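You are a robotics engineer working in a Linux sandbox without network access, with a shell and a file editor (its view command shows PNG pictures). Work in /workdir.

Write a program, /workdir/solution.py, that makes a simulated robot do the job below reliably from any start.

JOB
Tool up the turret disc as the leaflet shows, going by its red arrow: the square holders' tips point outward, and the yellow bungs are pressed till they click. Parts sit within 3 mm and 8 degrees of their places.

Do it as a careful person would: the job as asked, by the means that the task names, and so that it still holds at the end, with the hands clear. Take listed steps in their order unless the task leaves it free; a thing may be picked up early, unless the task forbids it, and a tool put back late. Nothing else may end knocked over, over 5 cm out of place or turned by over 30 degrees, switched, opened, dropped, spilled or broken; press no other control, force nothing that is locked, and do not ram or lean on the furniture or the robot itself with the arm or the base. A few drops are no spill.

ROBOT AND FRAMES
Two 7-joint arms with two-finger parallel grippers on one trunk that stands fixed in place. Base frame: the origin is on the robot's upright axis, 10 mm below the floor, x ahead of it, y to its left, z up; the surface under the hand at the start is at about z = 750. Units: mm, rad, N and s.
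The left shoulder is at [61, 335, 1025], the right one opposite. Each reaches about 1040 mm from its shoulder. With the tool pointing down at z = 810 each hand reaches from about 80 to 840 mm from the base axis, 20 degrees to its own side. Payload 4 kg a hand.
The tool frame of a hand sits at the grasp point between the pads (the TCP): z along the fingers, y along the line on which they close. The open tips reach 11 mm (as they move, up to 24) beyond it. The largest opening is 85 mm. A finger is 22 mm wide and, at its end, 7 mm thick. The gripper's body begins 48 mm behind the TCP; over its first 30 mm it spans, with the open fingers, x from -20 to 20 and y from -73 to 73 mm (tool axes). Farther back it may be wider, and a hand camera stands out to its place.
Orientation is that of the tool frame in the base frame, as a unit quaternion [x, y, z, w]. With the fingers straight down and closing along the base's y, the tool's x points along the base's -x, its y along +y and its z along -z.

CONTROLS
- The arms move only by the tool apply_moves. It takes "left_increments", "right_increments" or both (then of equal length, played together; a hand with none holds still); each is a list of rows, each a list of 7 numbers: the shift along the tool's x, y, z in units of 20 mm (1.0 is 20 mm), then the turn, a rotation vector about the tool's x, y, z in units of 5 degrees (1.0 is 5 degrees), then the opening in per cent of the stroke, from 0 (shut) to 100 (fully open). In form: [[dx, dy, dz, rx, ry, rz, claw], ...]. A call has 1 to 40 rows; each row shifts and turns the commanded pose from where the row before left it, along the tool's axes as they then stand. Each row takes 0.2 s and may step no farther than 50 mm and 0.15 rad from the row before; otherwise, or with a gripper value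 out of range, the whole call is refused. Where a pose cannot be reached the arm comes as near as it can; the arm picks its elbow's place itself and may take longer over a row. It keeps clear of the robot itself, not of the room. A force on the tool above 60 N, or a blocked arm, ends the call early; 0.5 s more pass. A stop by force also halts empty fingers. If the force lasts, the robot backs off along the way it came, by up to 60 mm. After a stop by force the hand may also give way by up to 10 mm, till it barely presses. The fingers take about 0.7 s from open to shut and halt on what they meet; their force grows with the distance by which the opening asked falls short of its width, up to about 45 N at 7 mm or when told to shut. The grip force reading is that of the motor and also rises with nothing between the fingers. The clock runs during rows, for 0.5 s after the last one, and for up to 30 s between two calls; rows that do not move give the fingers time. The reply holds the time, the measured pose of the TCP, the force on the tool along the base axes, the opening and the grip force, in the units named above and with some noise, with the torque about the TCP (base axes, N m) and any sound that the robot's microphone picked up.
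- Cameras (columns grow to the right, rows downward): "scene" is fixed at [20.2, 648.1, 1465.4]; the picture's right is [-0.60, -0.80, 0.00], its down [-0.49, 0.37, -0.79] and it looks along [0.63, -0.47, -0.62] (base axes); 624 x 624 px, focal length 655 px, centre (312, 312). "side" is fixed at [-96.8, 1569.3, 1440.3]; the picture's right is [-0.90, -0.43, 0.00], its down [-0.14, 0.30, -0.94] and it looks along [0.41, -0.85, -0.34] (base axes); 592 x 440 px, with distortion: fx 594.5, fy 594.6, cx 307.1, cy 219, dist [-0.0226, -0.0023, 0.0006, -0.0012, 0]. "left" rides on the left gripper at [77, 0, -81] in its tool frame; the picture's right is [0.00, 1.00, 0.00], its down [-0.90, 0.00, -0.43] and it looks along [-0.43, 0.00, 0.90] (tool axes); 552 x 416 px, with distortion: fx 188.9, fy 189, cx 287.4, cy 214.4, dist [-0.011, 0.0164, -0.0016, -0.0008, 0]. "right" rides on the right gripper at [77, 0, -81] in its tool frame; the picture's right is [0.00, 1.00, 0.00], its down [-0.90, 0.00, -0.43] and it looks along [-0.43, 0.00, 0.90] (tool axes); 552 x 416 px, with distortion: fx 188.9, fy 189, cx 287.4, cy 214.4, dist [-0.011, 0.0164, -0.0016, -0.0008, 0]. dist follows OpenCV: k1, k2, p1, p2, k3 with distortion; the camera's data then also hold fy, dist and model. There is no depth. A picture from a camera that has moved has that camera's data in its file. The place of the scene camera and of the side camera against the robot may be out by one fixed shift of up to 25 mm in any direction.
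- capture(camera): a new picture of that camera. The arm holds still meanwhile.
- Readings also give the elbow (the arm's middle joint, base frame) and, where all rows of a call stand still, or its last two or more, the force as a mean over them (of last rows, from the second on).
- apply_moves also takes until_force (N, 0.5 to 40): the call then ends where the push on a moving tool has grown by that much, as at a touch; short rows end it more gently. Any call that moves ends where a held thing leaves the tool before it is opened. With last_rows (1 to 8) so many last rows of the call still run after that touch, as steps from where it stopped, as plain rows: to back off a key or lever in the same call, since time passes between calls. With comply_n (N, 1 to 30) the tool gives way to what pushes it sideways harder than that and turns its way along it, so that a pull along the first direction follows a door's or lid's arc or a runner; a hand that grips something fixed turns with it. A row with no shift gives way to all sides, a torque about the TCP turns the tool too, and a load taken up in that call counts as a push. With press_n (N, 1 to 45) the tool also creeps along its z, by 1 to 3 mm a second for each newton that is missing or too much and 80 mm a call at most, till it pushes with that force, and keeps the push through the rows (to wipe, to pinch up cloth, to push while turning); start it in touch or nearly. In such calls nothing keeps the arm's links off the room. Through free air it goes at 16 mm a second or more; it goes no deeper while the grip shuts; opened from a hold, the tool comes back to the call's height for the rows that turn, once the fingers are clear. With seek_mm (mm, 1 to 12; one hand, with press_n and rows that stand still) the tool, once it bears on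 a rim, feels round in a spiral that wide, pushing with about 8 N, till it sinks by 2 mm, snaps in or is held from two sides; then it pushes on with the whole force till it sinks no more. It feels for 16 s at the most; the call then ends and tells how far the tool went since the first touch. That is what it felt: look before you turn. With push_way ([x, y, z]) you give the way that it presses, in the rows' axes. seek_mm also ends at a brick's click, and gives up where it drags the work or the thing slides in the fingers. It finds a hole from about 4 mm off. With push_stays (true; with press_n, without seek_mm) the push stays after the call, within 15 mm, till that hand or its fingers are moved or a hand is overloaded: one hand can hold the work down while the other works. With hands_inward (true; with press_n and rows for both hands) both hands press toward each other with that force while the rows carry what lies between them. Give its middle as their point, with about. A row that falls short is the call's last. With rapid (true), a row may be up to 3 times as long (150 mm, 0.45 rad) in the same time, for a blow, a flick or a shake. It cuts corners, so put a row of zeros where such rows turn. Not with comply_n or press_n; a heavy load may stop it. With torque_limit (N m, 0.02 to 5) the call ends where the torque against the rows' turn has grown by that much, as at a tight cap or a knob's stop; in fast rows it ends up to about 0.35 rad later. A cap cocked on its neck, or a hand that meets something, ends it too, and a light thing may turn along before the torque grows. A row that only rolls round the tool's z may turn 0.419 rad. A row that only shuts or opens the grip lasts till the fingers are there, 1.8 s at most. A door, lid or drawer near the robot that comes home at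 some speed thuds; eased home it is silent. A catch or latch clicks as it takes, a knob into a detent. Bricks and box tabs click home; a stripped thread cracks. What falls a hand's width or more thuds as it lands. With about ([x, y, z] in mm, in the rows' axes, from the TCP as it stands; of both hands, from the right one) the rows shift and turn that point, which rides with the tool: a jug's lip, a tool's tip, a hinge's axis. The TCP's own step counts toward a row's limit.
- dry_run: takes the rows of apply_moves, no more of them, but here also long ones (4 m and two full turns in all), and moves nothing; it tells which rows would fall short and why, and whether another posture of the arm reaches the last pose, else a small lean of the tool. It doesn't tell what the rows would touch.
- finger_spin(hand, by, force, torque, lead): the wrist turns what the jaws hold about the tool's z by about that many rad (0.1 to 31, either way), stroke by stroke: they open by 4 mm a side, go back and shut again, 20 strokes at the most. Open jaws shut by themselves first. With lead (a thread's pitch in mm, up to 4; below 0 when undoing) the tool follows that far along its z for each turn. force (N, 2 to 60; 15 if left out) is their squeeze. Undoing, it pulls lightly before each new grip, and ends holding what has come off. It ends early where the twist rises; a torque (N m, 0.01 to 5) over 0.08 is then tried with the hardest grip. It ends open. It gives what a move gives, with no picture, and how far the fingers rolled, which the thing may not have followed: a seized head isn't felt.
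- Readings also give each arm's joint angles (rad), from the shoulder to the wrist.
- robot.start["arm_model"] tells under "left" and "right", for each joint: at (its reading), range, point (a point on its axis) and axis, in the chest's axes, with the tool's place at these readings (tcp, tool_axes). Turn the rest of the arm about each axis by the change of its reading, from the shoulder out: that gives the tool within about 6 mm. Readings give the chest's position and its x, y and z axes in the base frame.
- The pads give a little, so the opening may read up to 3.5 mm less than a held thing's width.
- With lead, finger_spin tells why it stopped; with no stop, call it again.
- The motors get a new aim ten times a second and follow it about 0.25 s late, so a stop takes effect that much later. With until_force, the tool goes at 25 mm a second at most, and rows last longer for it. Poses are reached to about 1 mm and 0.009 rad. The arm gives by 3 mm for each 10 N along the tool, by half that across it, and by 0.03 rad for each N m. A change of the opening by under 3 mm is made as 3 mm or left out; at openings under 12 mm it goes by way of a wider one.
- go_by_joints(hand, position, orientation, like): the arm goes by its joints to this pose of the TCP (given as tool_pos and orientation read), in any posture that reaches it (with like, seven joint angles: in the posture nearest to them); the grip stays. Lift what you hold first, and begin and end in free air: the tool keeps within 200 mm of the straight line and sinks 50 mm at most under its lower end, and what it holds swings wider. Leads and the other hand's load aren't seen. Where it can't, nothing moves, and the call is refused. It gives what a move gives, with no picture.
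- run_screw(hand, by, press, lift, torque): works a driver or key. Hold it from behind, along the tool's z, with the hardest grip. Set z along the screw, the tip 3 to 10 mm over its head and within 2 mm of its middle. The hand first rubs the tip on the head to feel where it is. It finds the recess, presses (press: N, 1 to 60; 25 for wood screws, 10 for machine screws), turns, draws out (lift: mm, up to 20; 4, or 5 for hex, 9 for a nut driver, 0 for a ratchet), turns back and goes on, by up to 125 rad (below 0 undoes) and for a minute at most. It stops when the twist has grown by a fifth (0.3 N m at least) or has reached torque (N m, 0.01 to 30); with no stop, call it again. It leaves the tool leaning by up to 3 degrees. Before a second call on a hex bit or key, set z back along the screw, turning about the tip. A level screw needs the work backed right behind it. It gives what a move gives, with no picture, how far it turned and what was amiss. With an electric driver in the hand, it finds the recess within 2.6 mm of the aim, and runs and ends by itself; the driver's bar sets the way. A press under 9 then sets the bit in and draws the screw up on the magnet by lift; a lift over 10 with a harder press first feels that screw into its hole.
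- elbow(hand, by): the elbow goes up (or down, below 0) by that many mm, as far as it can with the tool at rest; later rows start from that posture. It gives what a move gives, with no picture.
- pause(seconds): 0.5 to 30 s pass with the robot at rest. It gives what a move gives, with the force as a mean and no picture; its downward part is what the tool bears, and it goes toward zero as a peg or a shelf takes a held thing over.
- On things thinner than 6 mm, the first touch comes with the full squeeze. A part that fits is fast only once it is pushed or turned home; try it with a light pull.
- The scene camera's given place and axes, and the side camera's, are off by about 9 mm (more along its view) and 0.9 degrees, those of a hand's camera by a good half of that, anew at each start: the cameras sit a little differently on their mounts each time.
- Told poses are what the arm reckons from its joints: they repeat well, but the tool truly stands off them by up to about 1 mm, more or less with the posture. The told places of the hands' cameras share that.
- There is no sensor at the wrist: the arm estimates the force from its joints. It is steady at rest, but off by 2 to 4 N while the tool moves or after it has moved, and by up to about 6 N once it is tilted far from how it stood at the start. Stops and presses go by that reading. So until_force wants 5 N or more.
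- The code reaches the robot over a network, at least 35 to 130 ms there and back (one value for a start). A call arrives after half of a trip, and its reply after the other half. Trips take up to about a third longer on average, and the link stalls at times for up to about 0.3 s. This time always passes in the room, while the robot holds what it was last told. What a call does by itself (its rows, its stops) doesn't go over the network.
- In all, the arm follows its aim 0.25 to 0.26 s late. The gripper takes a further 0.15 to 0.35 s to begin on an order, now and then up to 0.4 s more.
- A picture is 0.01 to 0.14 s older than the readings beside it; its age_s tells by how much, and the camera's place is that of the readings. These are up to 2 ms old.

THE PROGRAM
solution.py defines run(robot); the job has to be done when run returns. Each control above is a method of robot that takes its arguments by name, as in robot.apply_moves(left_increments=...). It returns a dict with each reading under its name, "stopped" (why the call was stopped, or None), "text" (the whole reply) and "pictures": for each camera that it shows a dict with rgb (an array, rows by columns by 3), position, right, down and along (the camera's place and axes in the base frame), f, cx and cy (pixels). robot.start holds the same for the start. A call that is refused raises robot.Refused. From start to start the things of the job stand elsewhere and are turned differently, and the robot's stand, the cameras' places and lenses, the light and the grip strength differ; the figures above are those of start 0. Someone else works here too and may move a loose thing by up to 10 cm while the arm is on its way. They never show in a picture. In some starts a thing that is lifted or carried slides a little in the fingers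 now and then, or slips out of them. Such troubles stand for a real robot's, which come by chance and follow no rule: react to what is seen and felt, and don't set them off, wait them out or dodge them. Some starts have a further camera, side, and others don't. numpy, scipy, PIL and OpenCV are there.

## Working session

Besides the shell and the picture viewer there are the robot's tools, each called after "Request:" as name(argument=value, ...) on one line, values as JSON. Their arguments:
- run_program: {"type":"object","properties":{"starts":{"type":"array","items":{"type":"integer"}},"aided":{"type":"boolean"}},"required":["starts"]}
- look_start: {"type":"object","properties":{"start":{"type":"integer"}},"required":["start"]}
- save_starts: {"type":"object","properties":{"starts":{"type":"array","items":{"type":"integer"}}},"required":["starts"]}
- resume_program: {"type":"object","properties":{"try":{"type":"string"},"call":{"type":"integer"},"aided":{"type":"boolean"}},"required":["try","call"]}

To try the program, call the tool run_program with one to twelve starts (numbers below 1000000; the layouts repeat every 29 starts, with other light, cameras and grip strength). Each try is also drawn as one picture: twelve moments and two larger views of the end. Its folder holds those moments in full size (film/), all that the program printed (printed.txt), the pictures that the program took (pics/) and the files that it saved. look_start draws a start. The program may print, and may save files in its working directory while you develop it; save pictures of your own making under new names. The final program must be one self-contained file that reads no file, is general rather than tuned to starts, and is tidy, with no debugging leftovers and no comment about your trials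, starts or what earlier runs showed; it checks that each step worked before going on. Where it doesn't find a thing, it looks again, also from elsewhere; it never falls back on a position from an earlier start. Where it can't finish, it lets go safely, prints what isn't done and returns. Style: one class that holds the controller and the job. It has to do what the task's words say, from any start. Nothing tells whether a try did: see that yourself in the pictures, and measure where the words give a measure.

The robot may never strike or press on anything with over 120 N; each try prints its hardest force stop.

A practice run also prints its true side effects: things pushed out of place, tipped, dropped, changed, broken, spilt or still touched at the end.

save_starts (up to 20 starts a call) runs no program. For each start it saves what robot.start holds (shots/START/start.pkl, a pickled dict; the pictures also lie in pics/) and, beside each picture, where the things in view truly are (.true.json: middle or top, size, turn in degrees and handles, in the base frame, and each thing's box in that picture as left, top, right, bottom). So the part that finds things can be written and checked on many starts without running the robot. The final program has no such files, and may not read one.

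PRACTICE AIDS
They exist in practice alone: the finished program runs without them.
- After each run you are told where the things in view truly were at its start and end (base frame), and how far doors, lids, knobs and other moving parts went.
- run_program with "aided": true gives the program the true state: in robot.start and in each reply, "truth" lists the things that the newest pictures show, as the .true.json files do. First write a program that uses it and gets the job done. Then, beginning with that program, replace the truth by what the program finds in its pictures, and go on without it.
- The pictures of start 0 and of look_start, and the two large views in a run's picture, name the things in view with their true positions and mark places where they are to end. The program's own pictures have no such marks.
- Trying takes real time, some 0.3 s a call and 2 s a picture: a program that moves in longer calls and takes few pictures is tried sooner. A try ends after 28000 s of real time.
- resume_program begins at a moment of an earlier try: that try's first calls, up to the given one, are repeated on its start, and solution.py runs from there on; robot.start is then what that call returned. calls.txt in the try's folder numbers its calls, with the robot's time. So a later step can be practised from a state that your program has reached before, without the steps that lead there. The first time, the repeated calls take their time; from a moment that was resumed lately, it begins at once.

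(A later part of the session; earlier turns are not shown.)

```bash
cd /workdir && cat src/40_things.py
```

```text
    # -------------------------------------------------------------- the things on the bench

    def cover(self, view, things):
        """For every other pixel of a view, how high these things stand in its sight."""
        heights, eye = np.full(np.array(view.open.shape) // 2 + 1, -np.inf, "f"), view.eye[:3, 3]
        for thing in things:
            local = inverse(thing.pose)
            for piece in SHAPES[thing.kind].pieces:
                corners = self.project(view, carry(thing.pose, piece.rings.reshape(-1, 3))) / 2
                low, high = np.clip([corners.min(axis=0), corners.max(axis=0) + 2], 0, heights.shape[::-1])
                if corners.min() < -4000:
                    low, high = (0, 0), heights.shape[::-1]
                cells = lattice(range(int(low[0]), int(high[0])), range(int(low[1]), int(high[1]))).astype(int)
                ends = self.on_plane(view, 2.0 * cells + 0.5, eye[2] - 1)
                drops = entries([piece], carry(local, eye)[0], carry(local, ends))[0]
                np.maximum.at(heights, (cells[:, 1], cells[:, 0]), eye[2] - drops)
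        return heights

    def screen(self, views, things):
        """Notes what these things hide in each view, and rates its pixels for the colours that stand out there."""
        for view in views:
            disc, leaflet, others = (self.cover(view, [thing for thing in things if thing.kind in kinds])
                                     for kinds in (["disc"], ["leaflet"], [*BLOCKS, *SEATS]))
            view.cover = np.maximum.reduce([disc, leaflet, others])
            if not hasattr(view, "tints"):
                self.tint(view)
            beyond = np.zeros(view.cover.shape, bool)
            if self.top is not None:
                pixels = 2.0 * lattice(*map(range, beyond.shape))[:, ::-1]
                beyond = ~self.on_grid(self.top, self.on_plane(view, pixels, self.bench)).reshape(beyond.shape)
            mottled = (beyond | (leaflet > 0)) & (np.maximum(disc, others) < 0)
            zones = cv2.dilate(np.uint8(np.dstack([mottled, view.cover > 0, disc > 0, others > disc])), None)
            zones = zones.repeat(2, 0).repeat(2, 1)[:view.open.shape[0], :view.open.shape[1]] > 0
            mottled, covered, on_disc, on_others = np.moveaxis(zones, 2, 0)
            view.shades = view.tints.copy()
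            view.shades[on_disc, COLOURS.index("steel")] = view.tints[on_disc, COLOURS.index("gleam")]
            view.shades[mottled, COLOURS.index("black")] = -1
            view.shades[mottled | on_others, COLOURS.index("steel")] = -1
            view.shades[covered, COLOURS.index("white")] = -1
            view.shades[view.open == 0] = -1

    def on_grid(self, mask, points):
        cells = (carry(inverse(self.chart), points)[..., :2] / CELL).round()
        cells = np.clip(cells, 0, np.array(mask.shape) - 1).astype(int)
        return mask[cells[..., 0], cells[..., 1]]

    def tint(self, view):
        """Rates each pixel from 0 to 100 for each colour."""
        logs = np.log(cv2.GaussianBlur(view.rgb, (0, 0), 0.7) + 6)
        tones = np.dstack([logs[..., 0] - logs[..., 1], logs[..., 2] - logs[..., 1], logs.mean(axis=2)])
        spots = carry(self.disc, lattice(np.arange(-200, 201, 12), np.arange(-500, 501, 12), [-DISC_HEIGHT]))
        pixels = self.project(view, spots)
        bare = self.sample(tones, pixels)[(self.sample(view.open, pixels) > 0)
                                          & (self.sample(np.maximum(view.cover, 0), pixels / 2) < 1)]
        if len(bare) > 60:
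            bare = bare[bare[:, 2] >= np.percentile(bare[:, 2], 30)]
            self.green[view.camera] = np.median(bare[bare[:, 0] <= np.percentile(bare[:, 0], 70)], axis=0)
        grey = np.median(tones[(view.open == 0) & (view.rgb.min(axis=2) > 10)], axis=0)
        red, blue = np.moveaxis(tones[..., :2] - grey[:2], 2, 0)
        green, light = self.green[view.camera][:2] - grey[:2], tones[..., 2] - self.green[view.camera][2]
        along = (red * green[0] + blue * green[1]) / (green @ green)
        across = np.abs(red * green[1] - blue * green[0]) / np.linalg.norm(green)
        hue, saturation = np.arctan2(-0.05 - blue, red + 0.09), np.hypot(-0.05 - blue, red + 0.09)
        dull = ramp(saturation, 0.28, 0.16)
        white = ramp(along, 0.78, 0.42) * dull * ramp(light, -1.1, -0.7)
        shades = [ramp(along, 0.48, 0.76) * ramp(across, 0.16, 0.08) * ramp(light, -0.9, -0.5), white,
                  ramp(along, 0.85, 0.42) * dull * ramp(light, -1.1, -0.7), dull * ramp(light, -0.6, 0.2),
                  ramp(light - 0.4 * ramp(along, 1, 0), -0.35, -1.1) * np.maximum(dull, ramp(light, -0.9, -1.3)),
                  ramp(light, -0.9, -1.8)]
        shades += [ramp(np.abs(hue - middle), 1.5 * spread, 0.6 * spread) * ramp(saturation, 0.6 * least, 1.4 * least)
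                   * ramp(light, -1.6, -1.1) for middle, spread, least in HUES.values()]
        view.tints = np.int8(100 * np.dstack(shades))

    def shades_at(self, view, points, colours=slice(None)):
        """The view's ratings at these points, and whether it shows them."""
        pixels = np.clip(self.project(view, points) + 0.5, 0, np.array(view.open.shape[::-1]) - 1).astype(np.int32)
        xs, ys = pixels[..., 0], pixels[..., 1]
        shades, free = view.shades[ys, xs, colours], view.cover[ys // 2, xs // 2] < points[..., 2] + 1
        return shades, (shades >= 0) & (free if shades.shape == free.shape else free[..., None])

    def rate(self, kind, poses, views, gap=2.5):
        """How well the views show a thing's outline at each pose, from 0 to 1, and how much of it they see."""
        form = SHAPES[kind]
        cores = carry(poses, form.core[None])[:, 0]
        total, weight, lopsided = np.zeros(len(poses)), np.zeros(len(poses)), np.zeros((len(poses), 3))
        for view in views:
            sights = view.eye[:3, 3] - cores
            ranges = np.linalg.norm(sights, axis=1)
            middles = np.abs(self.project(view, cores) / view.open.shape[::-1] - 0.5).max(axis=1)
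            near = np.flatnonzero((ranges < 420 + form.size) & (middles < 0.52 + form.size / 600))
            if len(near):
                rows = probes(form, (sights[near, None] @ poses[near, :3, :3])[:, 0] + form.core)
                colours = rows[..., 6].astype(int)
                (inner, seen), (outer, open_) = (
                    self.shades_at(view, carry(poses[near], rows[..., :3] + step * rows[..., 3:6]), colours)
                    for step in (-gap, gap))
                counts = (seen & open_) * np.minimum(270 / ranges[near, None], 1.2) ** 2
                steps, seen = (inner - outer) / 100, counts.mean(axis=1)
                mean = (counts * steps).mean(axis=1)
                above = counts * (steps - (mean / np.maximum(seen, 1e-6))[:, None])
                total[near] += mean
                weight[near] += seen
                lopsided[near] += (above[..., None] * rows[..., 3:6]).mean(axis=1)
        return (total - 0.8 * np.linalg.norm(lopsided, axis=1)) / (weight + 0.25), weight

    def climb(self, kind, poses, views, steps, ways=(0, 1, 5), axes=None):
        """Moves each pose to where it rates best. ways picks among the three shifts and the three turns."""
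        form = SHAPES[kind]
        moves = np.vstack([np.zeros(6), *(np.eye(6)[list(ways)] * stride for stride in (1, -1, 2.5, -2.5))])
        for step in steps:
            level = np.where(np.abs(poses[:, 2:3, 0]) < np.abs(poses[:, 2:3, 1]), poses[:, :3, 0], poses[:, :3, 1])
            frames = pose(carry(poses, form.core[None])[:, 0], np.outer(np.arctan2(level[:, 1], level[:, 0]), UP))
            if axes is not None:
                frames[:, :3, :3] = axes
            shifts = pose(step * moves[:, :3], 3 * step / form.size * moves[:, 3:])
            tries = frames[:, None] @ shifts @ (inverse(frames) @ poses)[:, None]
            scores = self.rate(kind, tries.reshape(-1, 4, 4), views, np.clip(step + 1.5, 2, 3 + form.size / 80))[0]
            poses = tries[np.arange(len(poses)), scores.reshape(len(poses), -1).argmax(axis=1)]
        return poses

    def edges_of(self, kind, place, view, span):
        """The points of a thing's outline that find an edge, the edges' pixels and normals, and how many sought one."""
        seen = outline(SHAPES[kind], carry(inverse(place), view.eye[None, :3, 3])[0])
        points = carry(place, seen.points)
        xs, ys = np.clip(self.project(view, points), 0, np.array(view.open.shape[::-1]) - 1).astype(int).T
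        free = (view.cover[ys // 2, xs // 2] < points[:, 2] - 1) & (cv2.erode(view.open, None)[ys, xs] > 0)
        if not free.any():
            return np.zeros((0, 3)), np.zeros((0, 2)), np.zeros((0, 2)), 0
        colours = seen.colours[free, None, None]

        def rate(lines):
            slopes = ndimage.gaussian_filter1d(np.sqrt(self.sample(view.rgb, lines) + 5), 1.2, axis=1, order=1)
            cells = np.clip(lines + 0.5, 0, np.array(view.open.shape[::-1]) - 1).astype(int)
            own = view.tints[cells[..., 1], cells[..., 0], colours[..., 0]] / 100
            falls = -ndimage.gaussian_filter1d(own, 3.0, axis=1, order=1)
            return 11 * np.linalg.norm(slopes, axis=2) * np.clip(0.3 + 8 * falls, 0, 1)

        outward, tangents = seen.outward[free] @ place[:3, :3].T, seen.tangents[free] @ place[:3, :3].T
        found, pixels, across = self.trace(view, points[free], (outward, np.cross(outward, tangents)), span, rate)
        return seen.points[free][found], pixels, across, free.sum()

    def refine(self, kind, place, views, free, axes=np.eye(3)):
        """Fits a thing to the edges in the views. free holds its likely shifts and turns along the axes.

        Returns the thing with its score and with the share of its outline that lies on an edge."""
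        frame = pose(carry(place, SHAPES[kind].core[None])[0])
        frame[:3, :3] = axes
        local, change = inverse(frame) @ place, np.zeros(6)

        def changed(change):
            return frame @ pose(change[:3] * free[:3], change[3:] * free[3:]) @ local

        def gaps(change):
            place = changed(change)
            return np.concatenate([dot(self.project(view, carry(place, points)) - pixels, across)
                                   for view, (points, pixels, across, _) in zip(views, edges)])

        def misses(change):
            off = gaps(change)
            return np.append(off / (1 + (2 * off / span) ** 2) ** 0.25, 0.3 * np.sqrt(len(off) + 40) * change)

        for span in (4, 3, 2, 2):
            edges = [self.edges_of(kind, changed(change), view, span) for view in views]
            change = least_squares(misses, change, max_nfev=8).x
        (score,), (seen,) = self.rate(kind, changed(change)[None], views)
        return Record(kind=kind, pose=changed(change), score=score, seen=seen,
                      match=np.sum(np.abs(gaps(change)) < 1.2) / (sum(edge[3] for edge in edges) + 5))

    def ground(self, points):
        """The height of the bench, or of the disc or block, under each point."""
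        tops = np.full(points.shape[:-1], self.bench)
        for thing in self.fixed:
            if thing.kind != "leaflet":
                local = inverse(thing.pose)
                sky = carry(thing.pose, SHAPES[thing.kind].core[None])[0] + 1e6 * UP
                drops = entries(SHAPES[thing.kind].pieces, carry(local, sky[None])[0], carry(local, points))
                tops = np.maximum(tops, sky[2] - drops.min(axis=0) * (sky[2] - points[..., 2]))
        return tops

    def layer(self, views, points):
        """The mean ratings of the views at these points for every colour, and which points they show."""
        total, weight = np.zeros((len(points), len(COLOURS))), np.full((len(points), len(COLOURS)), 0.2)
        for view in views:
            ranges = np.linalg.norm(points - view.eye[:3, 3], axis=1)
            near = np.flatnonzero(ranges < 520)
            shades, seen = self.shades_at(view, points[near])
            counts = seen * np.minimum(270 / ranges[near, None], 1.2) ** 2
            total[near] += shades * counts / 100
            weight[near] += counts
        return total / weight, weight[:, 0] > 0.5

    def seeds(self, kind, views, rests, spots):
        """The best first guesses at a thing, given likely spots for each way in which it can rest."""
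        form, guesses = SHAPES[kind], []
        for rest, places in zip(rests, spots):
            spins = circle(1 if form.round and abs(rest[2, 2]) > 0.99 else 24) / (2 if kind in BLOCKS else 1)
            if len(places):
                tries = pose(places[:, None], np.outer(spins, UP)) @ rest
                scores = self.rate(kind, tries.reshape(-1, 4, 4), views, 4 + form.size / 80)[0].reshape(len(places), -1)
                guesses += [(scores[k, j], tries[k, j]) for k in range(len(places))
                            for j in np.argsort(-scores[k])[:4 if kind in SQUARES else 1]]
        return [guess for _, guess in sorted(guesses, key=lambda guess: -guess[0])[:24]]

    def rated(self, kind, poses, views, steps, ways=(0, 1, 5)):
        if not len(poses):
            return []
        poses = self.climb(kind, np.array(poses), views, steps, ways)
        scores = self.rate(kind, poses, views)[0] * np.where(poses[:, 2, 2] > 0.9, 1, 0.85)
        if kind in SEATS:
            scores *= self.likelihood(kind, poses) * (1 if len(ways) == 3 else 0.8)
        return [Record(kind=kind, pose=place, score=score, sure=kind not in SEATS, level=len(ways) == 3)
                for place, score in zip(poses, scores)]

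    def candidates(self, kinds, views, cells):
        """Likely parts of these kinds on the chosen cells of the bench's grid, best first."""
        raised_floor = np.column_stack([self.grid[cells][:, :2], self.ground(self.grid[cells])])

        @cache
        def layer(on_top, lift):
            return self.layer(views, (raised_floor if on_top else self.grid[cells]) + lift * UP)[0]

        def spots(form, rest):
            blur, places = max(np.ptp(form.pieces[0].rings[..., 0]) / 3, 5) / CELL, []
            for on_top, floor in enumerate((self.grid[cells], raised_floor)):
                blobs = np.zeros(cells.shape)
                blobs[cells] = layer(on_top, 6 * round(carry(rest, form.core)[0, 2] / 6))[:, form.pieces[0].colour]
                blobs = ndimage.gaussian_filter(blobs, blur) - ndimage.gaussian_filter(blobs, 2.5 * blur)
                peaks = (blobs * (blobs == ndimage.maximum_filter(blobs, 3)))[cells]
                peaks *= floor[:, 2] > self.bench + 2 * on_top - 1
                places += [floor[k] for k in np.argsort(-peaks)[:30 - 15 * on_top] if peaks[k] > 0.02]
            return np.array(places)

        found = []
        for kind in kinds:
            form, feet = SHAPES[kind], self.holes(kind)
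            level = self.seeds(kind, views, form.rests, [spots(form, rest) for rest in form.rests])
            level += [foot @ pose(turn=spin * UP) for foot in feet[self.on_grid(cells, feet[:, :3, 3])]
                      for spin in circle(1 if form.round else 12)]
            leaning = self.seeds(kind, views, form.leans, [spots(form, lean) for lean in form.leans])
            found += self.rated(kind, level, views, (3, 2, 2, 1.2, 1, 0.6))
            found += self.rated(kind, level[:12] + leaning, views, FREE_CLIMB, range(6))
        return sorted(found, key=lambda thing: -thing.score)

    def find_leaflet(self, views):
        spots = lattice(np.arange(-280, -150, 12), np.arange(-240, 241, 60), [-DISC_HEIGHT], [0], [0],
                        np.arange(-0.5, 0.51, 0.07))
        tries = self.disc @ pose(spots[:, :3], spots[:, 3:])
        tries = tries[np.argsort(-self.rate("leaflet", tries, views, 9)[0])[:20]]
        return max(self.rated("leaflet", tries, views, LONG_CLIMB), key=lambda thing: thing.score)

    def find_blocks(self, views, known):
        """The blocks that together explain the views best."""
        shades, seen = self.layer(views, self.grid[self.top])
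        taken = np.zeros(self.top.shape, bool)
        taken[self.top] = seen & (shades[:, 0] < 0.3)
        patches, count = ndimage.label(ndimage.distance_transform_edt(taken) * CELL > 12)
        groups = [self.grid[::2, ::3][patches[::2, ::3] == patch + 1] for patch in range(count)]
        found = []
        for kind in BLOCKS:
            seeds = [seed for spots in groups for seed in self.seeds(kind, views, SHAPES[kind].rests, [spots] * 3)[:2 + len(spots) // 5]]
            found += [thing for thing in self.rated(kind, seeds, views, LONG_CLIMB)
                      if not any(self.overlap(thing, other) for other in known)]
        found.sort(key=lambda thing: -thing.score)
        choices = [self.choose(found, [kind] * 4, 0.2) + [None] for kind in BLOCKS]
        sets = [[thing for thing in things if thing] for things in product(*choices)]
        for things in sorted(sets, key=lambda things: -sum(thing.score * SHAPES[thing.kind].size for thing in things)):
            if not any(self.overlap(one, other) for one, other in combinations(things, 2)):
                return things

    def holes(self, kind):
        """The feet of parts of this kind that would stand in a hole of the blocks or of the disc."""
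        taker, mouth, foot = SEATS[kind]
        feet = [self.seat(self.disc, kind, station) for station in range(1, 9)
                if ["station", *(other for other, number in self.seated if number == station)][-1] == taker]
        for thing in self.fixed:
            if thing.kind in BLOCKS and (kind in TOOLS) == (thing.kind == "drill block") and thing.pose[2, 2] > 0.9:
                height = max(SHAPES[thing.kind].height - mouth + foot, 5)
                feet += [thing.pose @ pose((offset, 0, height)) for offset in BLOCKS[thing.kind]]
        return np.reshape(feet, (-1, 4, 4))

    def clearance(self, kind, poses, things):
        """How far a part at each pose is from the bench and from these things; below zero if it is sunk in one."""
        form = SHAPES[kind]
        points = carry(poses, np.vstack([form.core, form.corners[::1 + form.round], form.skin[::len(form.skin) // 120]]))
        gaps = points[..., 2].min(axis=1) - self.bench
        for thing in things:
            other = SHAPES[thing.kind]
            near = distance(poses, thing.pose) < form.size + 0.7 * other.size + 50
            local = carry(inverse(thing.pose), points[near])
            for piece in other.pieces:
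                gaps[near] = np.minimum(gaps[near], (local @ piece.normals.T - piece.offsets).max(axis=2).min(axis=1))
        return gaps

    def likelihood(self, kind, poses):
        """From 0 to 1, how well a part could rest at each pose, neither afloat nor sunk into something."""
        gaps = self.clearance(kind, poses, self.known())
        in_hole = (distance(poses[:, None], self.holes(kind)) < 8).any(axis=1) & (poses[:, 2, 2] > 0.95)
        return np.where(in_hole, 1, ramp(gaps, -9, -3) * ramp(gaps, 12, 3))

    @staticmethod
    def overlap(one, other):
        """Whether two things would take up the same room."""
        for first, second in ((one, other), (other, one)):
            points = carry(inverse(second.pose) @ first.pose, SHAPES[first.kind].skin[::7])
            inside = [(points @ piece.normals.T - piece.offsets).max(axis=1) < 3 for piece in SHAPES[second.kind].pieces]
            if np.any(inside, axis=0).mean() > 0.08:
                return True
        return False

    def choose(self, found, wanted, least, known=()):
        """The best candidates that leave each other room, up to the wanted number of each kind."""
        chosen = []
        for thing in found:
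            if (thing.score > least and sum(other.kind == thing.kind for other in chosen) < wanted.count(thing.kind)
                    and not any(self.overlap(thing, other) for other in (*chosen, *known))):
                chosen.append(thing)
        return chosen

    def map_bench(self, views):
        """Lays a grid over the bench and marks the cells that lie on it."""
        self.chart, size = self.disc @ pose((-480, -700, -DISC_HEIGHT)), (176, 280)
        self.grid = carry(self.chart, CELL * lattice(*map(range, size), [0])).reshape(*size, 3)
        green = self.layer(views, self.grid.reshape(-1, 3))[0][:, 0].reshape(size) > 0.5
        self.bare = ndimage.binary_opening(green, iterations=4)
        hull = cv2.convexHull(cv2.findNonZero(np.uint8(self.bare)))
        self.top = ndimage.binary_erosion(cv2.fillConvexPoly(np.zeros(size, np.uint8), hull, 1))
```

```bash
cd /workdir && cat src/60_plan.py src/70_job.py src/90_run.py; cat tmp/logwrap.py tmp/inject.py tmp/ed.py tmp/dev.py
```

```text
    # -------------------------------------------------------------- planning

    def strain(self, hand, tools, lift):
        """What these tool poses cost for being awkward; without bound if the arm can't rise from them by lift."""
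        costs = np.full(tools.shape[:-2], np.inf)
        likely = (tools[..., 2, 2] < -0.4) & (np.abs(tools[..., 2, 1]) < 0.3)
        tools = tools[likely]
        now = self.posture(hand, tools)
        cost = (1.4 * np.arccos(np.minimum(-tools[:, 2, 2], 1)) ** 2 + 15 * tools[:, 2, 1] ** 2
                + 0.02 * now.twist ** 2 + 0.15 * ramp(now.reach, WRIST_REACH - 25, WRIST_REACH))
        costs[likely] = np.where(self.reachable(hand, tools) & self.reachable(hand, raised(tools, lift)), cost, np.inf)
        return costs

    @staticmethod
    def alike(kind, place):
        """The poses in which a part looks the same as in this one."""
        return place @ pose(turn=np.outer(circle(24 if SHAPES[kind].round else 1), UP))

    def plan(self, hand, part, goals):
        """The cheapest way for this hand to take the part to one of the goals, or None."""
        holds, starts, best = grasps(part.kind), self.alike(part.kind, part.pose), None
        picks = self.strain(hand, starts @ holds.tools[:, None], 50)
        usable = np.flatnonzero(np.isfinite(picks.min(axis=1)))
        picks, puts = picks[usable], self.strain(hand, goals @ holds.tools[usable, None], 75)
        own = holds.costs[usable] + 0.1 * (hand == self.parked)
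        bounds = own + picks.min(axis=1) + puts.min(axis=1)
        for k in np.argsort(bounds):
            if bounds[k] >= (best.cost if best else np.inf):
                break
            grasp, width = holds.tools[usable[k]], holds.widths[usable[k]]
            for costs, poses in ((puts[k], goals), (picks[k], starts)):
                tools = poses[np.isfinite(costs)] @ grasp
                costs[np.isfinite(costs)] += np.where(snags(part.kind, grasp, tools), np.inf,
                                                      self.crowding(tools, holds.opening, width))
                if np.isinf(costs.min()):
                    break
            cost = own[k] + picks[k].min() + puts[k].min()
            if cost < (best.cost if best else np.inf):
                best = Record(hand=hand, part=part, grasp=grasp, width=width, cost=cost,
                              start=starts[picks[k].argmin()], goal=goals[puts[k].argmin()], goals=goals)
        return best

    @staticmethod
    def seat(disc, kind, station):
        foot = SEATS[kind][2] if kind in SEATS else 0
        return disc @ pose(turn=(station - 1) * np.pi / 4 * UP) @ pose((STATION_RADIUS, 0, foot))

    def elbow_room(self):
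        """For each cell of the bench's grid, how far it is from any thing and from the bench's edge."""
        free = self.relief[0][self.relief_cells(self.grid)] < self.bench + 1
        return CELL * ndimage.distance_transform_edt(free), CELL * ndimage.distance_transform_edt(self.top)

    def clearings(self, hand, part):
        """A few bare spots on the bench at which a part is easy to put down and to take again."""
        room, edge = self.elbow_room()
        own, next_ = (np.linalg.norm((self.grid - self.arm[which].shoulder)[..., :2], axis=2)
                      for which in (hand, self.nearest_hand(self.disc[:3, 3])))
        merit = (np.minimum(room, 100) + np.minimum(edge, 100) - 0.5 * np.maximum(np.abs(own - 500) - 60, 0)
                 - 0.5 * np.maximum(next_ - 680, 0) - 0.05 * np.linalg.norm(self.grid - part.pose[:3, 3], axis=2))
        merit[(np.minimum(room, edge - 20) < SHAPES[part.kind].size / 2 + 12)] = -np.inf
        spots = []
        while len(spots) < 3 and np.isfinite(merit.max()):
            spots.append(self.grid.reshape(-1, 3)[merit.argmax()])
            merit[np.linalg.norm(self.grid - spots[-1], axis=2) < 70] = -np.inf
        return np.reshape(spots, (-1, 3))

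    def stages(self, hand, part, rests):
        """The poses in which a part can be put down for a new grip."""
        form = SHAPES[part.kind]
        rests = pose(-carry(rests, form.height / 2 * UP[None])[:, 0] * (1, 1, 0)) @ rests
        if form.round and rests[0, 2, 2] < 0.99:
            rests = np.concatenate([rests, rests @ pose(turn=np.pi * UP)])
        spots = pose(self.clearings(hand, part)[:, None], np.outer(circle(24), UP))
        return (spots[:, :, None] @ rests).reshape(-1, 4, 4)

    def next_move(self, part, station):
        """The plan that takes a part to its station or, failing that, puts it down nearer to upright."""
        self.map_heights(but=part)
        rests = SHAPES[part.kind].rests
        gains = np.arccos(part.pose[2, 2].clip(-1, 1)) - np.arccos(rests[:, 2, 2])
        lying = np.abs(rests[:, 2, 2]) < 0.99
        options = [None, (rests[:, 2, 2] > 0.99) & (part.kind not in TOOLS), lying & (gains > 0.3), lying]
        plans = []
        for detours, option in enumerate(options):
            if any(plan.cost < 1.5 * detours + 0.5 for plan in plans) or not (option.any() if detours else station):
                continue
            for hand, disc in self.discs.items():
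                goals = (self.stages(hand, part, rests[option]) if detours
                         else self.alike(part.kind, self.seat(disc, part.kind, station)))
                plan = self.plan(hand, part, goals) if len(goals) else None
                if plan:
                    plan.cost += (0, 1.5, 5, 9)[detours]
                    plan.station = None if detours else station
                    plans.append(plan)
        return min(plans, key=lambda plan: plan.cost, default=None)

    # -------------------------------------------------------------- handling

    def sight(self, kind, place, view, others, free, ways=(), axes=np.eye(3)):
        """Fits a thing near the given place in one view; also farther off, along these ways, if that fits better."""
        self.screen([view], others)
        fit = self.refine(kind, place, [view], np.array(free), axes)
        if ways and fit.match < 0.55:
            place = self.climb(kind, place[None], [view], (3, 2, 2, 1.2, 1.2, 0.6), ways, axes)[0]
            wide = self.refine(kind, place, [view], np.isin(range(6), ways) * np.repeat((3, 0.1), 3), axes)
            if wide.match + wide.score > fit.match + fit.score + 0.2:
                self.say("wide", kind=kind, old=fit.match, new=wide.match)  #D
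                return wide
        return fit

    def rise(self, hand, by):
        return self.slide(hand, raised(self.aim[hand], by), 10.0)

    def holding(self, hand):
        """Whether the part is still between the fingers. If it has gone, it is given time to come to rest."""
        if self.held and self.width(hand) < min(self.held.width - 4, 8):
            self.say("!lost", kind=self.held.kind, width=self.width(hand), z=carry(self.tool(hand) @ self.held.pose, SHAPES[self.held.kind].corners)[:, 2].min() - self.bench)  #D
            self.held, self.stale = None, True
            self.note(self.robot.pause(seconds=4))
        return self.held is not None

    def release(self, hand):
        self.drive(hand, [], grasps(self.held.kind).opening, rest=4)
        self.held = None
        self.rise(hand, 60)

    def pick(self, plan):
        """Looks at the part from just above it, takes it and lifts it. Tells whether the hand has it."""
        hand, part, form = plan.hand, plan.part, SHAPES[plan.part.kind]
        opening, tool = grasps(part.kind).opening, plan.start @ plan.grasp
        gap = carry(part.pose, form.corners)[:, 2].max() + 20 - carry(tool, hand_skin(opening)[0])[:, 2].min()
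        self.map_heights()
        part.sure = False
        if not self.travel(hand, raised(tool, gap), opening):
            return False
        spins = not form.round or abs(part.pose[2, 2]) < 0.99
        error = 0.4 if part.kind in TOOLS else 0.8
        fit = self.sight(part.kind, plan.start, self.look(hand), self.things(part),
                         [error, error, 0, 0, 0, 0.04 * error * spins], (0, 1, 5)[:2 + spins])
        self.say("sight", kind=part.kind, place=fit.pose, score=fit.score, match=fit.match, shift=(fit.pose - plan.start)[:2, 3], start=plan.start)  #D
        if fit.match < (0.3 if part.kind in TOOLS else 0.45):
            return False
        tool = fit.pose @ plan.grasp
        self.slide(hand, raised(tool, gap - 14))
        if self.slide(hand, tool, 5.0, until_force=12)["stopped"] and (self.tool(hand) - tool)[2, 3] > 3:
            self.say("!blocked", short=(self.tool(hand) - tool)[2, 3])  #D
            self.slide(hand, raised(tool, gap))
            return False
        self.drive(hand, [], 0, rest=4)
        miss = (inverse(self.tool(hand)) @ tool)[:3, 3] * (1, 0, 1)
        self.held = Record(kind=part.kind, pose=pose(miss) @ inverse(plan.grasp), width=plan.width)
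        self.say("grip", width=self.width(hand), want=plan.width)  #D
        if not -3.5 < self.width(hand) - plan.width < 2.5:
            self.say("!width", width=self.width(hand), want=plan.width)  #D
            self.release(hand)
            return False
        self.loose = [thing for thing in self.loose if thing is not part]
        self.map_heights()
        self.rise(hand, np.clip(self.shortfall(tool[None], opening)[0], 15, 45))
        return self.holding(hand)

    def bring(self, plan, height):
        """Carries the part to this height over its goal and looks how it sits between the pads now."""
        hand, held = plan.hand, self.held
        self.travel(hand, raised(plan.goal @ inverse(held.pose), height))
        if not self.holding(hand):
            return None
        view = self.look(hand)
        place = view.tool @ held.pose
        axes = np.column_stack([np.cross(view.tool[:3, 1], place[:3, 2]), view.tool[:3, 1], place[:3, 2]])
        free = [0.3, 0, 2, 0, 0.002, 0] if plan.start[2, 2] > 0.99 else [1, 0, 2, 0, 0.015, 0]
        fit = self.sight(held.kind, place, view, self.things(), free, (0, 2, 4), axes)
        self.say("hold", kind=held.kind, old=held.pose, new=inverse(view.tool) @ fit.pose, score=fit.score, match=fit.match, shift=((fit.pose - place)[:3, 3] @ axes)[::2], turn=turn_of(fit.pose @ inverse(place)) @ axes[:, 1])  #D
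        if fit.match > 0.3:
            held.pose = inverse(view.tool) @ fit.pose
        return view

    def put_down(self, plan):
        """Sets the part on the bench, to be taken again with a better grip."""
        if self.bring(plan, 25):
            tool = plan.goal @ inverse(self.held.pose)
            self.slide(plan.hand, raised(tool, 8), 10.0)
            self.slide(plan.hand, raised(tool, -4), 1.5, until_force=6)
            self.say("down", off=(self.tool(plan.hand) - tool)[:3, 3])  #D
            self.release(plan.hand)
            self.loose.append(Record(kind=plan.part.kind, pose=plan.goal, level=True, sure=plan.goal[2, 2] > 0.99))

    def press(self, hand, forces, **options):
        """Presses straight down with one force after the other till it clicks. Tells whether it did."""
        way = (-self.tool(hand)[2, :3]).tolist()
        return any("snap" in self.drive(hand, [], rest=8, press_n=force, push_way=way, **options)["text"]
                   for force in forces)

    def insert(self, hand, kind, seat):
        """Lowers the held part into its seat, feeling for the hole if it meets the rim. Tells whether it is home."""
        tool, depth = seat @ inverse(self.held.pose), SEATS[kind][1] - SEATS[kind][2]
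        forces, clicked = CLICK_FORCES if kind == "bung" else (18,), False

        def short():
            return (self.tool(hand) - tool)[2, 3]

        for spiral in (4, 7):
            self.slide(hand, raised(tool, depth + 6), 10.0)
            if not self.holding(hand):
                break
            clicked = "snap" in self.slide(hand, raised(tool, -5), 3.0, until_force=9)["text"]
            self.say("in", off=(self.tool(hand) - tool)[:3, 3], clicked=clicked)  #D
            if not clicked and (kind == "bung" or 2.5 < short() < depth - 1.5):
                clicked = self.press(hand, forces[:1], comply_n=2)
            if not clicked and short() > depth - 2 and self.holding(hand):
                clicked = self.press(hand, (12,), seek_mm=spiral)
                self.say("!seek", kind=kind, off=(self.tool(hand) - tool)[:3, 3], clicked=clicked, stop=str(self.state["stopped"])[28:70])  #D
            if clicked or short() <= depth - 2:
                if not clicked and (kind == "bung" or short() > 2.5):
                    clicked = self.press(hand, forces, comply_n=2)
                    self.say("press", off=(self.tool(hand) - tool)[:3, 3], clicked=clicked, force=np.array(self.state[hand + "_ft_force"]), stop=str(self.state["stopped"])[28:70])  #D
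                break
        return clicked if kind == "bung" else short() < 3

    def press_home(self, hand, part):
        """Presses on a part's top with the shut fingers. Tells whether a click was heard."""
        top = part.pose[:3, 3] + SHAPES[part.kind].height * UP
        turns = lattice(circle(12), np.arange(-0.6, 0.61, 0.15))
        tools = (pose(top, np.outer(turns[:, 0], UP)) @ pose(turn=np.outer(np.pi + turns[:, 1], (0, 1, 0)))
                 @ pose(np.outer(PAD * np.sign(turns[:, 1].round(2)), (1, 0, 0)) * -0.7 - tip_reach(0) * UP))
        self.map_heights(but=part)
        costs = self.strain(hand, tools, 30) + self.crowding(tools, 0, 0)
        self.map_heights()
        if np.isinf(costs.min()) or not self.travel(hand, raised(tools[costs.argmin()], 20), 0):
            return False
        clicked = "snap" in self.slide(hand, raised(tools[costs.argmin()], -12), 3.0, until_force=8)["text"]
        clicked = clicked or self.press(hand, CLICK_FORCES if part.kind == "bung" else (25,), comply_n=2)
        self.say("!top", kind=part.kind, off=(self.tool(hand) - tools[costs.argmin()])[:3, 3], clicked=clicked)  #D
        self.rise(hand, 60)
        return clicked

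    def seat_part(self, plan):
        """Takes the held part to its station, and checks that it sits there."""
        hand, kind, station = plan.hand, plan.part.kind, plan.station
        taker, mouth, foot = SEATS[kind]
        view = self.bring(plan, mouth - foot + 36)
        if not view:
            return
        others = [thing for thing in self.things(self.seated.get((taker, station))) if thing.kind != "disc"]
        place = self.seat(self.discs[hand], taker, station)
        fit = self.sight(taker, place, view, [*others, Record(kind=kind, pose=view.tool @ self.held.pose)],
                         [0.5, 0.5, 0, 0, 0, 0])
        self.say("taker", kind=taker, place=fit.pose, score=fit.score, match=fit.match, shift=(fit.pose - place)[:2, 3])  #D
        seat = pose((fit.pose - place)[:3, 3] * ramp(fit.match, 0.3, 0.8)) @ plan.goal
        home = self.insert(hand, kind, seat)
        if not self.holding(hand):
            return
        self.release(hand)
        for presses in range(3):
            fit = self.sight(kind, seat, self.look(hand), self.things(), [0.4, 0.4, 3, 0, 0, 0.1 * (kind in SQUARES)],
                             () if home else (2,))
            proud = (fit.pose - seat)[2, 3]
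            self.say("seated", kind=kind, place=fit.pose, score=fit.score, match=fit.match, shift=(fit.pose - seat)[:3, 3], home=home)  #D
            if home or (fit.match > 0.4 and proud < 1.5 and (kind != "bung" or presses == 2)):
                self.seated[kind, station] = Record(kind=kind, pose=seat, sure=True)
                return
            if fit.match < 0.4 or presses == 2:
                break
            home = self.press_home(hand, fit)
        self.stale = True

    # -------------------------------------------------------------- the job

    def sure_parts(self, kind):
        """The loose parts of this kind whose poses are certain, after as much looking as that takes."""
        for pitch in (0.0, 0.5, -0.5, None):
            for part in [] if self.stale else [*self.loose, *self.doubts]:
                if not part.sure and part.kind in self.missing():
                    self.doubts = [other for other in self.doubts if other is not part]
                    self.inspect(part)
            if pitch is None or not (self.stale or kind in self.missing()):
                return [part for part in self.loose if part.kind == kind and part.sure]
            self.survey(pitch)

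    def grip_cost(self, part):
        self.map_heights(but=part)
        plans = [self.plan(hand, part, self.alike(part.kind, part.pose)) for hand in self.discs]
        return min((plan.cost for plan in plans if plan), default=np.inf)

    def walled_in(self, plan):
        """The plan that moves aside a part which would be hard to grip after the given plan, or None."""
        step = plan.part.kind, plan.station
        for part in self.loose:
            if plan.station and part.sure and part is not plan.part and distance(part.pose, plan.goal) < 140:
                self.seated[step] = Record(kind=plan.part.kind, pose=plan.goal, sure=True)
                later = self.grip_cost(part)
                del self.seated[step]
                if later > 3.5 and later > self.grip_cost(part) + 1.5:
                    self.say("!aside", kind=part.kind, later=later)  #D
                    return self.next_move(part, None)
        return None

    def on_disc(self, part):
        points = carry(inverse(self.disc) @ part.pose, SHAPES[part.kind].corners)
        return np.any((np.linalg.norm(points[:, :2], axis=1) < DISC_RADIUS + 15) & (points[:, 2] > 0))

    def do_step(self, kind, station):
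        for _ in range(12):
            moves = [self.next_move(part, station) for part in self.sure_parts(kind)]
            plan = min(filter(None, moves), key=lambda plan: (not self.on_disc(plan.part), plan.cost), default=None)
            if not plan:
                self.say("!noplan", kind=kind, parts=len(moves))  #D
                return False
            plan = self.walled_in(plan) or plan
            self.say("plan", kind=plan.part.kind, station=plan.station, hand=plan.hand, cost=plan.cost, tilts=np.degrees(np.arccos([plan.start[2, 2].clip(-1, 1), plan.goal[2, 2].clip(-1, 1), -(plan.start @ plan.grasp)[2, 2].clip(-1, 1), -(plan.goal @ plan.grasp)[2, 2].clip(-1, 1)])), plan=plan)  #D
            if self.pick(plan):
                (self.seat_part if plan.station else self.put_down)(plan)
            self.map_heights()
            if (kind, station) in self.seated:
                return True
        return False

    def work(self):
        for hand in HANDS:
            self.tidy_arm(hand)
        first = self.find_disc()
        for hand in (first, HANDS[first == "left"]):
            if np.linalg.norm((self.disc[:3, 3] - self.arm[hand].shoulder)[:2]) < 880 and self.calibrate(hand):
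                self.disc = self.discs[first]
        for kind, station in STEPS:
            if SEATS[kind][0] == "station" or (SEATS[kind][0], station) in self.seated:
                self.do_step(kind, station)
        for hand in HANDS:
            self.park(hand)
        self.say("!end", missing=str([step for step in STEPS if step not in self.seated]))  #D


def run(robot):
    robot = Logged(robot)  #D
    try:  #D
        TurretJob(robot).work()  #D
    finally:  #D
        robot.save()  #D
    return  #D
    TurretJob(robot).work()


class Logged:
    def __init__(self, robot):
        self.inner, self.Refused, self.start, self.log = robot, robot.Refused, robot.start, []
        self.log.append(("start", {}, self.pack(robot.start)))
    def pack(self, reply):
        out = dict(reply)
        out["pictures"] = {c: {k: v for k, v in p.items() if k != "rgb"} for c, p in reply.get("pictures", {}).items()}
        return out
    def __getattr__(self, name):
        def call(**kw):
            try:
                reply = getattr(self.inner, name)(**kw)
            except self.Refused as e:
                self.log.append((name, kw, ("refused", str(e)))); raise
            self.log.append((name, kw, self.pack(reply)))
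            return reply
        return call
    def save(self):
        import pickle
        pickle.dump(self.log, open("log.pkl", "wb"))


def _say(self, tag, **kw):
    import copy, time
    log = getattr(self.robot, "log", None)
    def short(v):
        if isinstance(v, (float, np.floating)): return "%.2f" % v if abs(v) > 0.1 else "%.3f" % v
        if isinstance(v, np.ndarray): return " ".join("%.1f" % x for x in v) if v.ndim == 1 and len(v) < 8 else None
        if isinstance(v, list): return str(len(v))
        if isinstance(v, Record): return None
        return str(v).replace("\n", " | ")
    line = "%s t=%.0f c%d " % (tag, self.state["t"], sum(e[0] != "say" for e in log or [0][:0]) - 1) + " ".join("%s=%s" % (k, short(v)) for k, v in kw.items() if short(v) is not None)
    if log is None:
        print(line); return
    log.append(("say", tag, copy.deepcopy(dict(kw, line=line, world={k: getattr(self, k) for k in ("arm", "mount", "disc", "discs", "seated", "fixed", "loose", "doubts", "stale", "held", "parked", "aim", "opening", "green")}, grid=(self.chart, self.top, self.bare) if tag == "survey" else None))))
    with open("notes.txt", "a") as f: f.write(line + "\n")
    if tag[0] == "!": print(line[:150])


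TurretJob.say = _say


_drive, _bring = TurretJob.drive, TurretJob.bring


def _bring2(self, plan, height):
    if not hasattr(self, "rng"):
        self.rng = np.random.default_rng(int(abs(self.disc[0, 3]) * 1000) % 100000)
    self.inject = self.rng.random() < (0.5 if plan.part.kind in TOOLS else 0.25)
    return _bring(self, plan, height)


def _drive2(self, hand, tools, opening=None, rest=2, **options):
    if getattr(self, "inject", False) and self.held and hand != self.parked and len(tools) > 2:
        self.inject = False
        k = min(int(self.rng.integers(1, len(tools) + 2)), len(tools))
        _drive(self, hand, tools[:k], rest=0)
        if self.width(hand) > 5:
            _drive(self, hand, tools[k:k + 3], self.width(hand) + 8, rest=2)
            _drive(self, hand, [], grasps(self.held.kind).opening, rest=3)
            self.rise(hand, 80)
            reply = _drive(self, hand, [], 0, rest=5)
            self.say("inject")
        return dict(self.state, text="left the tool")
    return _drive(self, hand, tools, opening, rest, **options)


TurretJob.drive, TurretJob.bring = _drive2, _bring2
def sub(f,a,b,n=1):
    f='/workdir/src/'+[x for x in __import__('os').listdir('/workdir/src') if x.startswith(f)][0]
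    s=open(f).read(); assert a in s,(f,a); open(f,'w').write(s.replace(a,b) if n==0 else s.replace(a,b,n))
def method(f,name,new):
    """replace a method (or top-level function) by new text"""
    import re,os
    f='/workdir/src/'+[x for x in os.listdir('/workdir/src') if x.startswith(f)][0]
    s=open(f).read()
    m=re.search(r'^( *)(@\w+\n *)?def %s\(.*\n(?:(?:\1 +.*)?\n)*'%name,s,re.M); assert m,name
    old=m.group(0).rstrip('\n')
    open(f,'w').write(s[:m.start()]+new.strip('\n')+s[m.start()+len(old):] if new else s[:m.start()]+s[m.end():])
import glob,sys,pickle,types,numpy as np,cv2,time,re,os,json,copy,importlib.util
sys.path.insert(0,'/workdir/tmp')
from mont import mont
np.set_printoptions(precision=2,suppress=True,linewidth=180)
def load():
    src=''.join(open(f).read() for f in sorted(glob.glob('/workdir/src/*.py')))+open('/workdir/tmp/logwrap.py').read()
    p='/tmp/built%d.py'%os.getpid(); open(p,'w').write(src)
    spec=importlib.util.spec_from_file_location('built',p); m=importlib.util.module_from_spec(spec); spec.loader.exec_module(m); return m
M=load(); R=M.Record
NAMES={'roughing holder':'red holder','finishing holder':'blue holder','round holder':'round holder','reducing sleeve':'sleeve','coated drill':'drill','countersink':'countersink','reamer':'reamer','station bung':'bung','drill block':'drill block','short nylon block':'short block','long nylon block':'long block','turret leaflet':'leaflet'}
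def rgb(f): return cv2.imread(f)[...,::-1]
class Run:
    def __init__(s,name):
        s.d=glob.glob('/workdir/runs/'+name)[0] if not name.startswith('/') else name; s.name=os.path.basename(s.d)
        s.L=pickle.load(open(s.d+'/log.pkl','rb'))
        files=sorted(glob.glob(s.d+'/pics/*.png'),key=lambda f:int(os.path.basename(f).split('_')[0]))
        s.caps=[i for i,e in enumerate(s.L) if e[0]=='capture']
        files=files[len(files)-len(s.caps):]
        s.file=dict(zip(s.caps,files))
    def says(s,*tags): return [(i,e[2]) for i,e in enumerate(s.L) if e[0]=='say' and (not tags or e[1] in tags)]
    def state(s,i):
        st={}
        for e in s.L[:i+1]:
            if e[0] not in('say','capture') and isinstance(e[2],dict): st.update(e[2])
        return st
    def job(s,i):
        """the job as it stood at say-entry i"""
        job=M.TurretJob(types.SimpleNamespace(start=s.L[0][2],Refused=ValueError))
        job.state.update(s.state(i))
        for j,kw in s.says():
            if j<=i and kw['grid'] is not None:
                job.chart,job.top,job.bare=kw['grid']
        if job.chart is not None: job.grid=M.carry(job.chart,M.CELL*M.lattice(*map(range,job.top.shape),[0])).reshape(*job.top.shape,3)
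        vars(job).update(copy.deepcopy(s.L[i][2]['world']))
        for t in job.fixed+list(job.seated.values()): t.sure=True
        for t in job.loose+job.doubts: t.level=getattr(t,'level',True)
        return job
    def views(s,job,i,n=1):
        """the last n views before entry i"""
        out=[]; keep=job.state
        for c in [c for c in s.caps if c<i][-n:]:
            cam=s.L[c][1]['camera']; p=dict(s.L[c][2]['pictures'][cam]); p['rgb']=rgb(s.file[c])
            job.state=s.state(c); job.note({}); v=job.view_of(cam,p); v.file=s.file[c]; v.entry=c; v.truth=s.L[c][2].get('truth'); out.append(v)
        job.state=keep; job.note({})
        return out
def truths(tr,kind=None):
    if isinstance(tr,dict): tr=tr.get('things',[t for v in tr.values() for t in (v['things'] if isinstance(v,dict) else v)])
    return [t for t in tr or [] if kind is None or NAMES.get(t['name'])==kind]
def middle(kind,P):
    c=M.SHAPES[kind].corners; m=(c.min(0)+c.max(0))/2
    if kind in M.SQUARES: m=np.array([11.5,0,29])
    return M.carry(P,m[None])[0]
def error(tr,kind,P):
    e=[(middle(kind,P)-np.array(t['centre']),t) for t in truths(tr,kind)]
    return min(e,key=lambda x:np.linalg.norm(x[0])) if e else (np.full(3,np.nan),{})
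def draw(job,v,items,scale=1,centre=None,r=60,colour=(255,0,255),gamma=1,label=None):
    im=np.uint8(255*(v.rgb[...,::-1]/255)**gamma); o=np.zeros(2)
    if centre is not None:
        c=job.project(v,np.array(centre)).round().astype(int); o=c-r
        im=cv2.warpAffine(im,np.float32([[1,0,-o[0]],[0,1,-o[1]]]),(2*r,2*r))
    im=cv2.resize(im,None,fx=scale,fy=scale,interpolation=cv2.INTER_CUBIC)
    for k,P in items:
        e=M.outline(M.SHAPES[k],M.carry(M.inverse(P),v.eye[None,:3,3])[0])
        for p in (job.project(v,M.carry(P,e.points))-o+0.5)*scale-0.5:
            if np.abs(p).max()<5000: cv2.circle(im,(int(round(p[0])),int(round(p[1]))),1 if scale>1.5 else 0,colour,-1)
    if label: cv2.putText(im,label,(3,12),0,0.42,(255,255,255),1)
    return im
```

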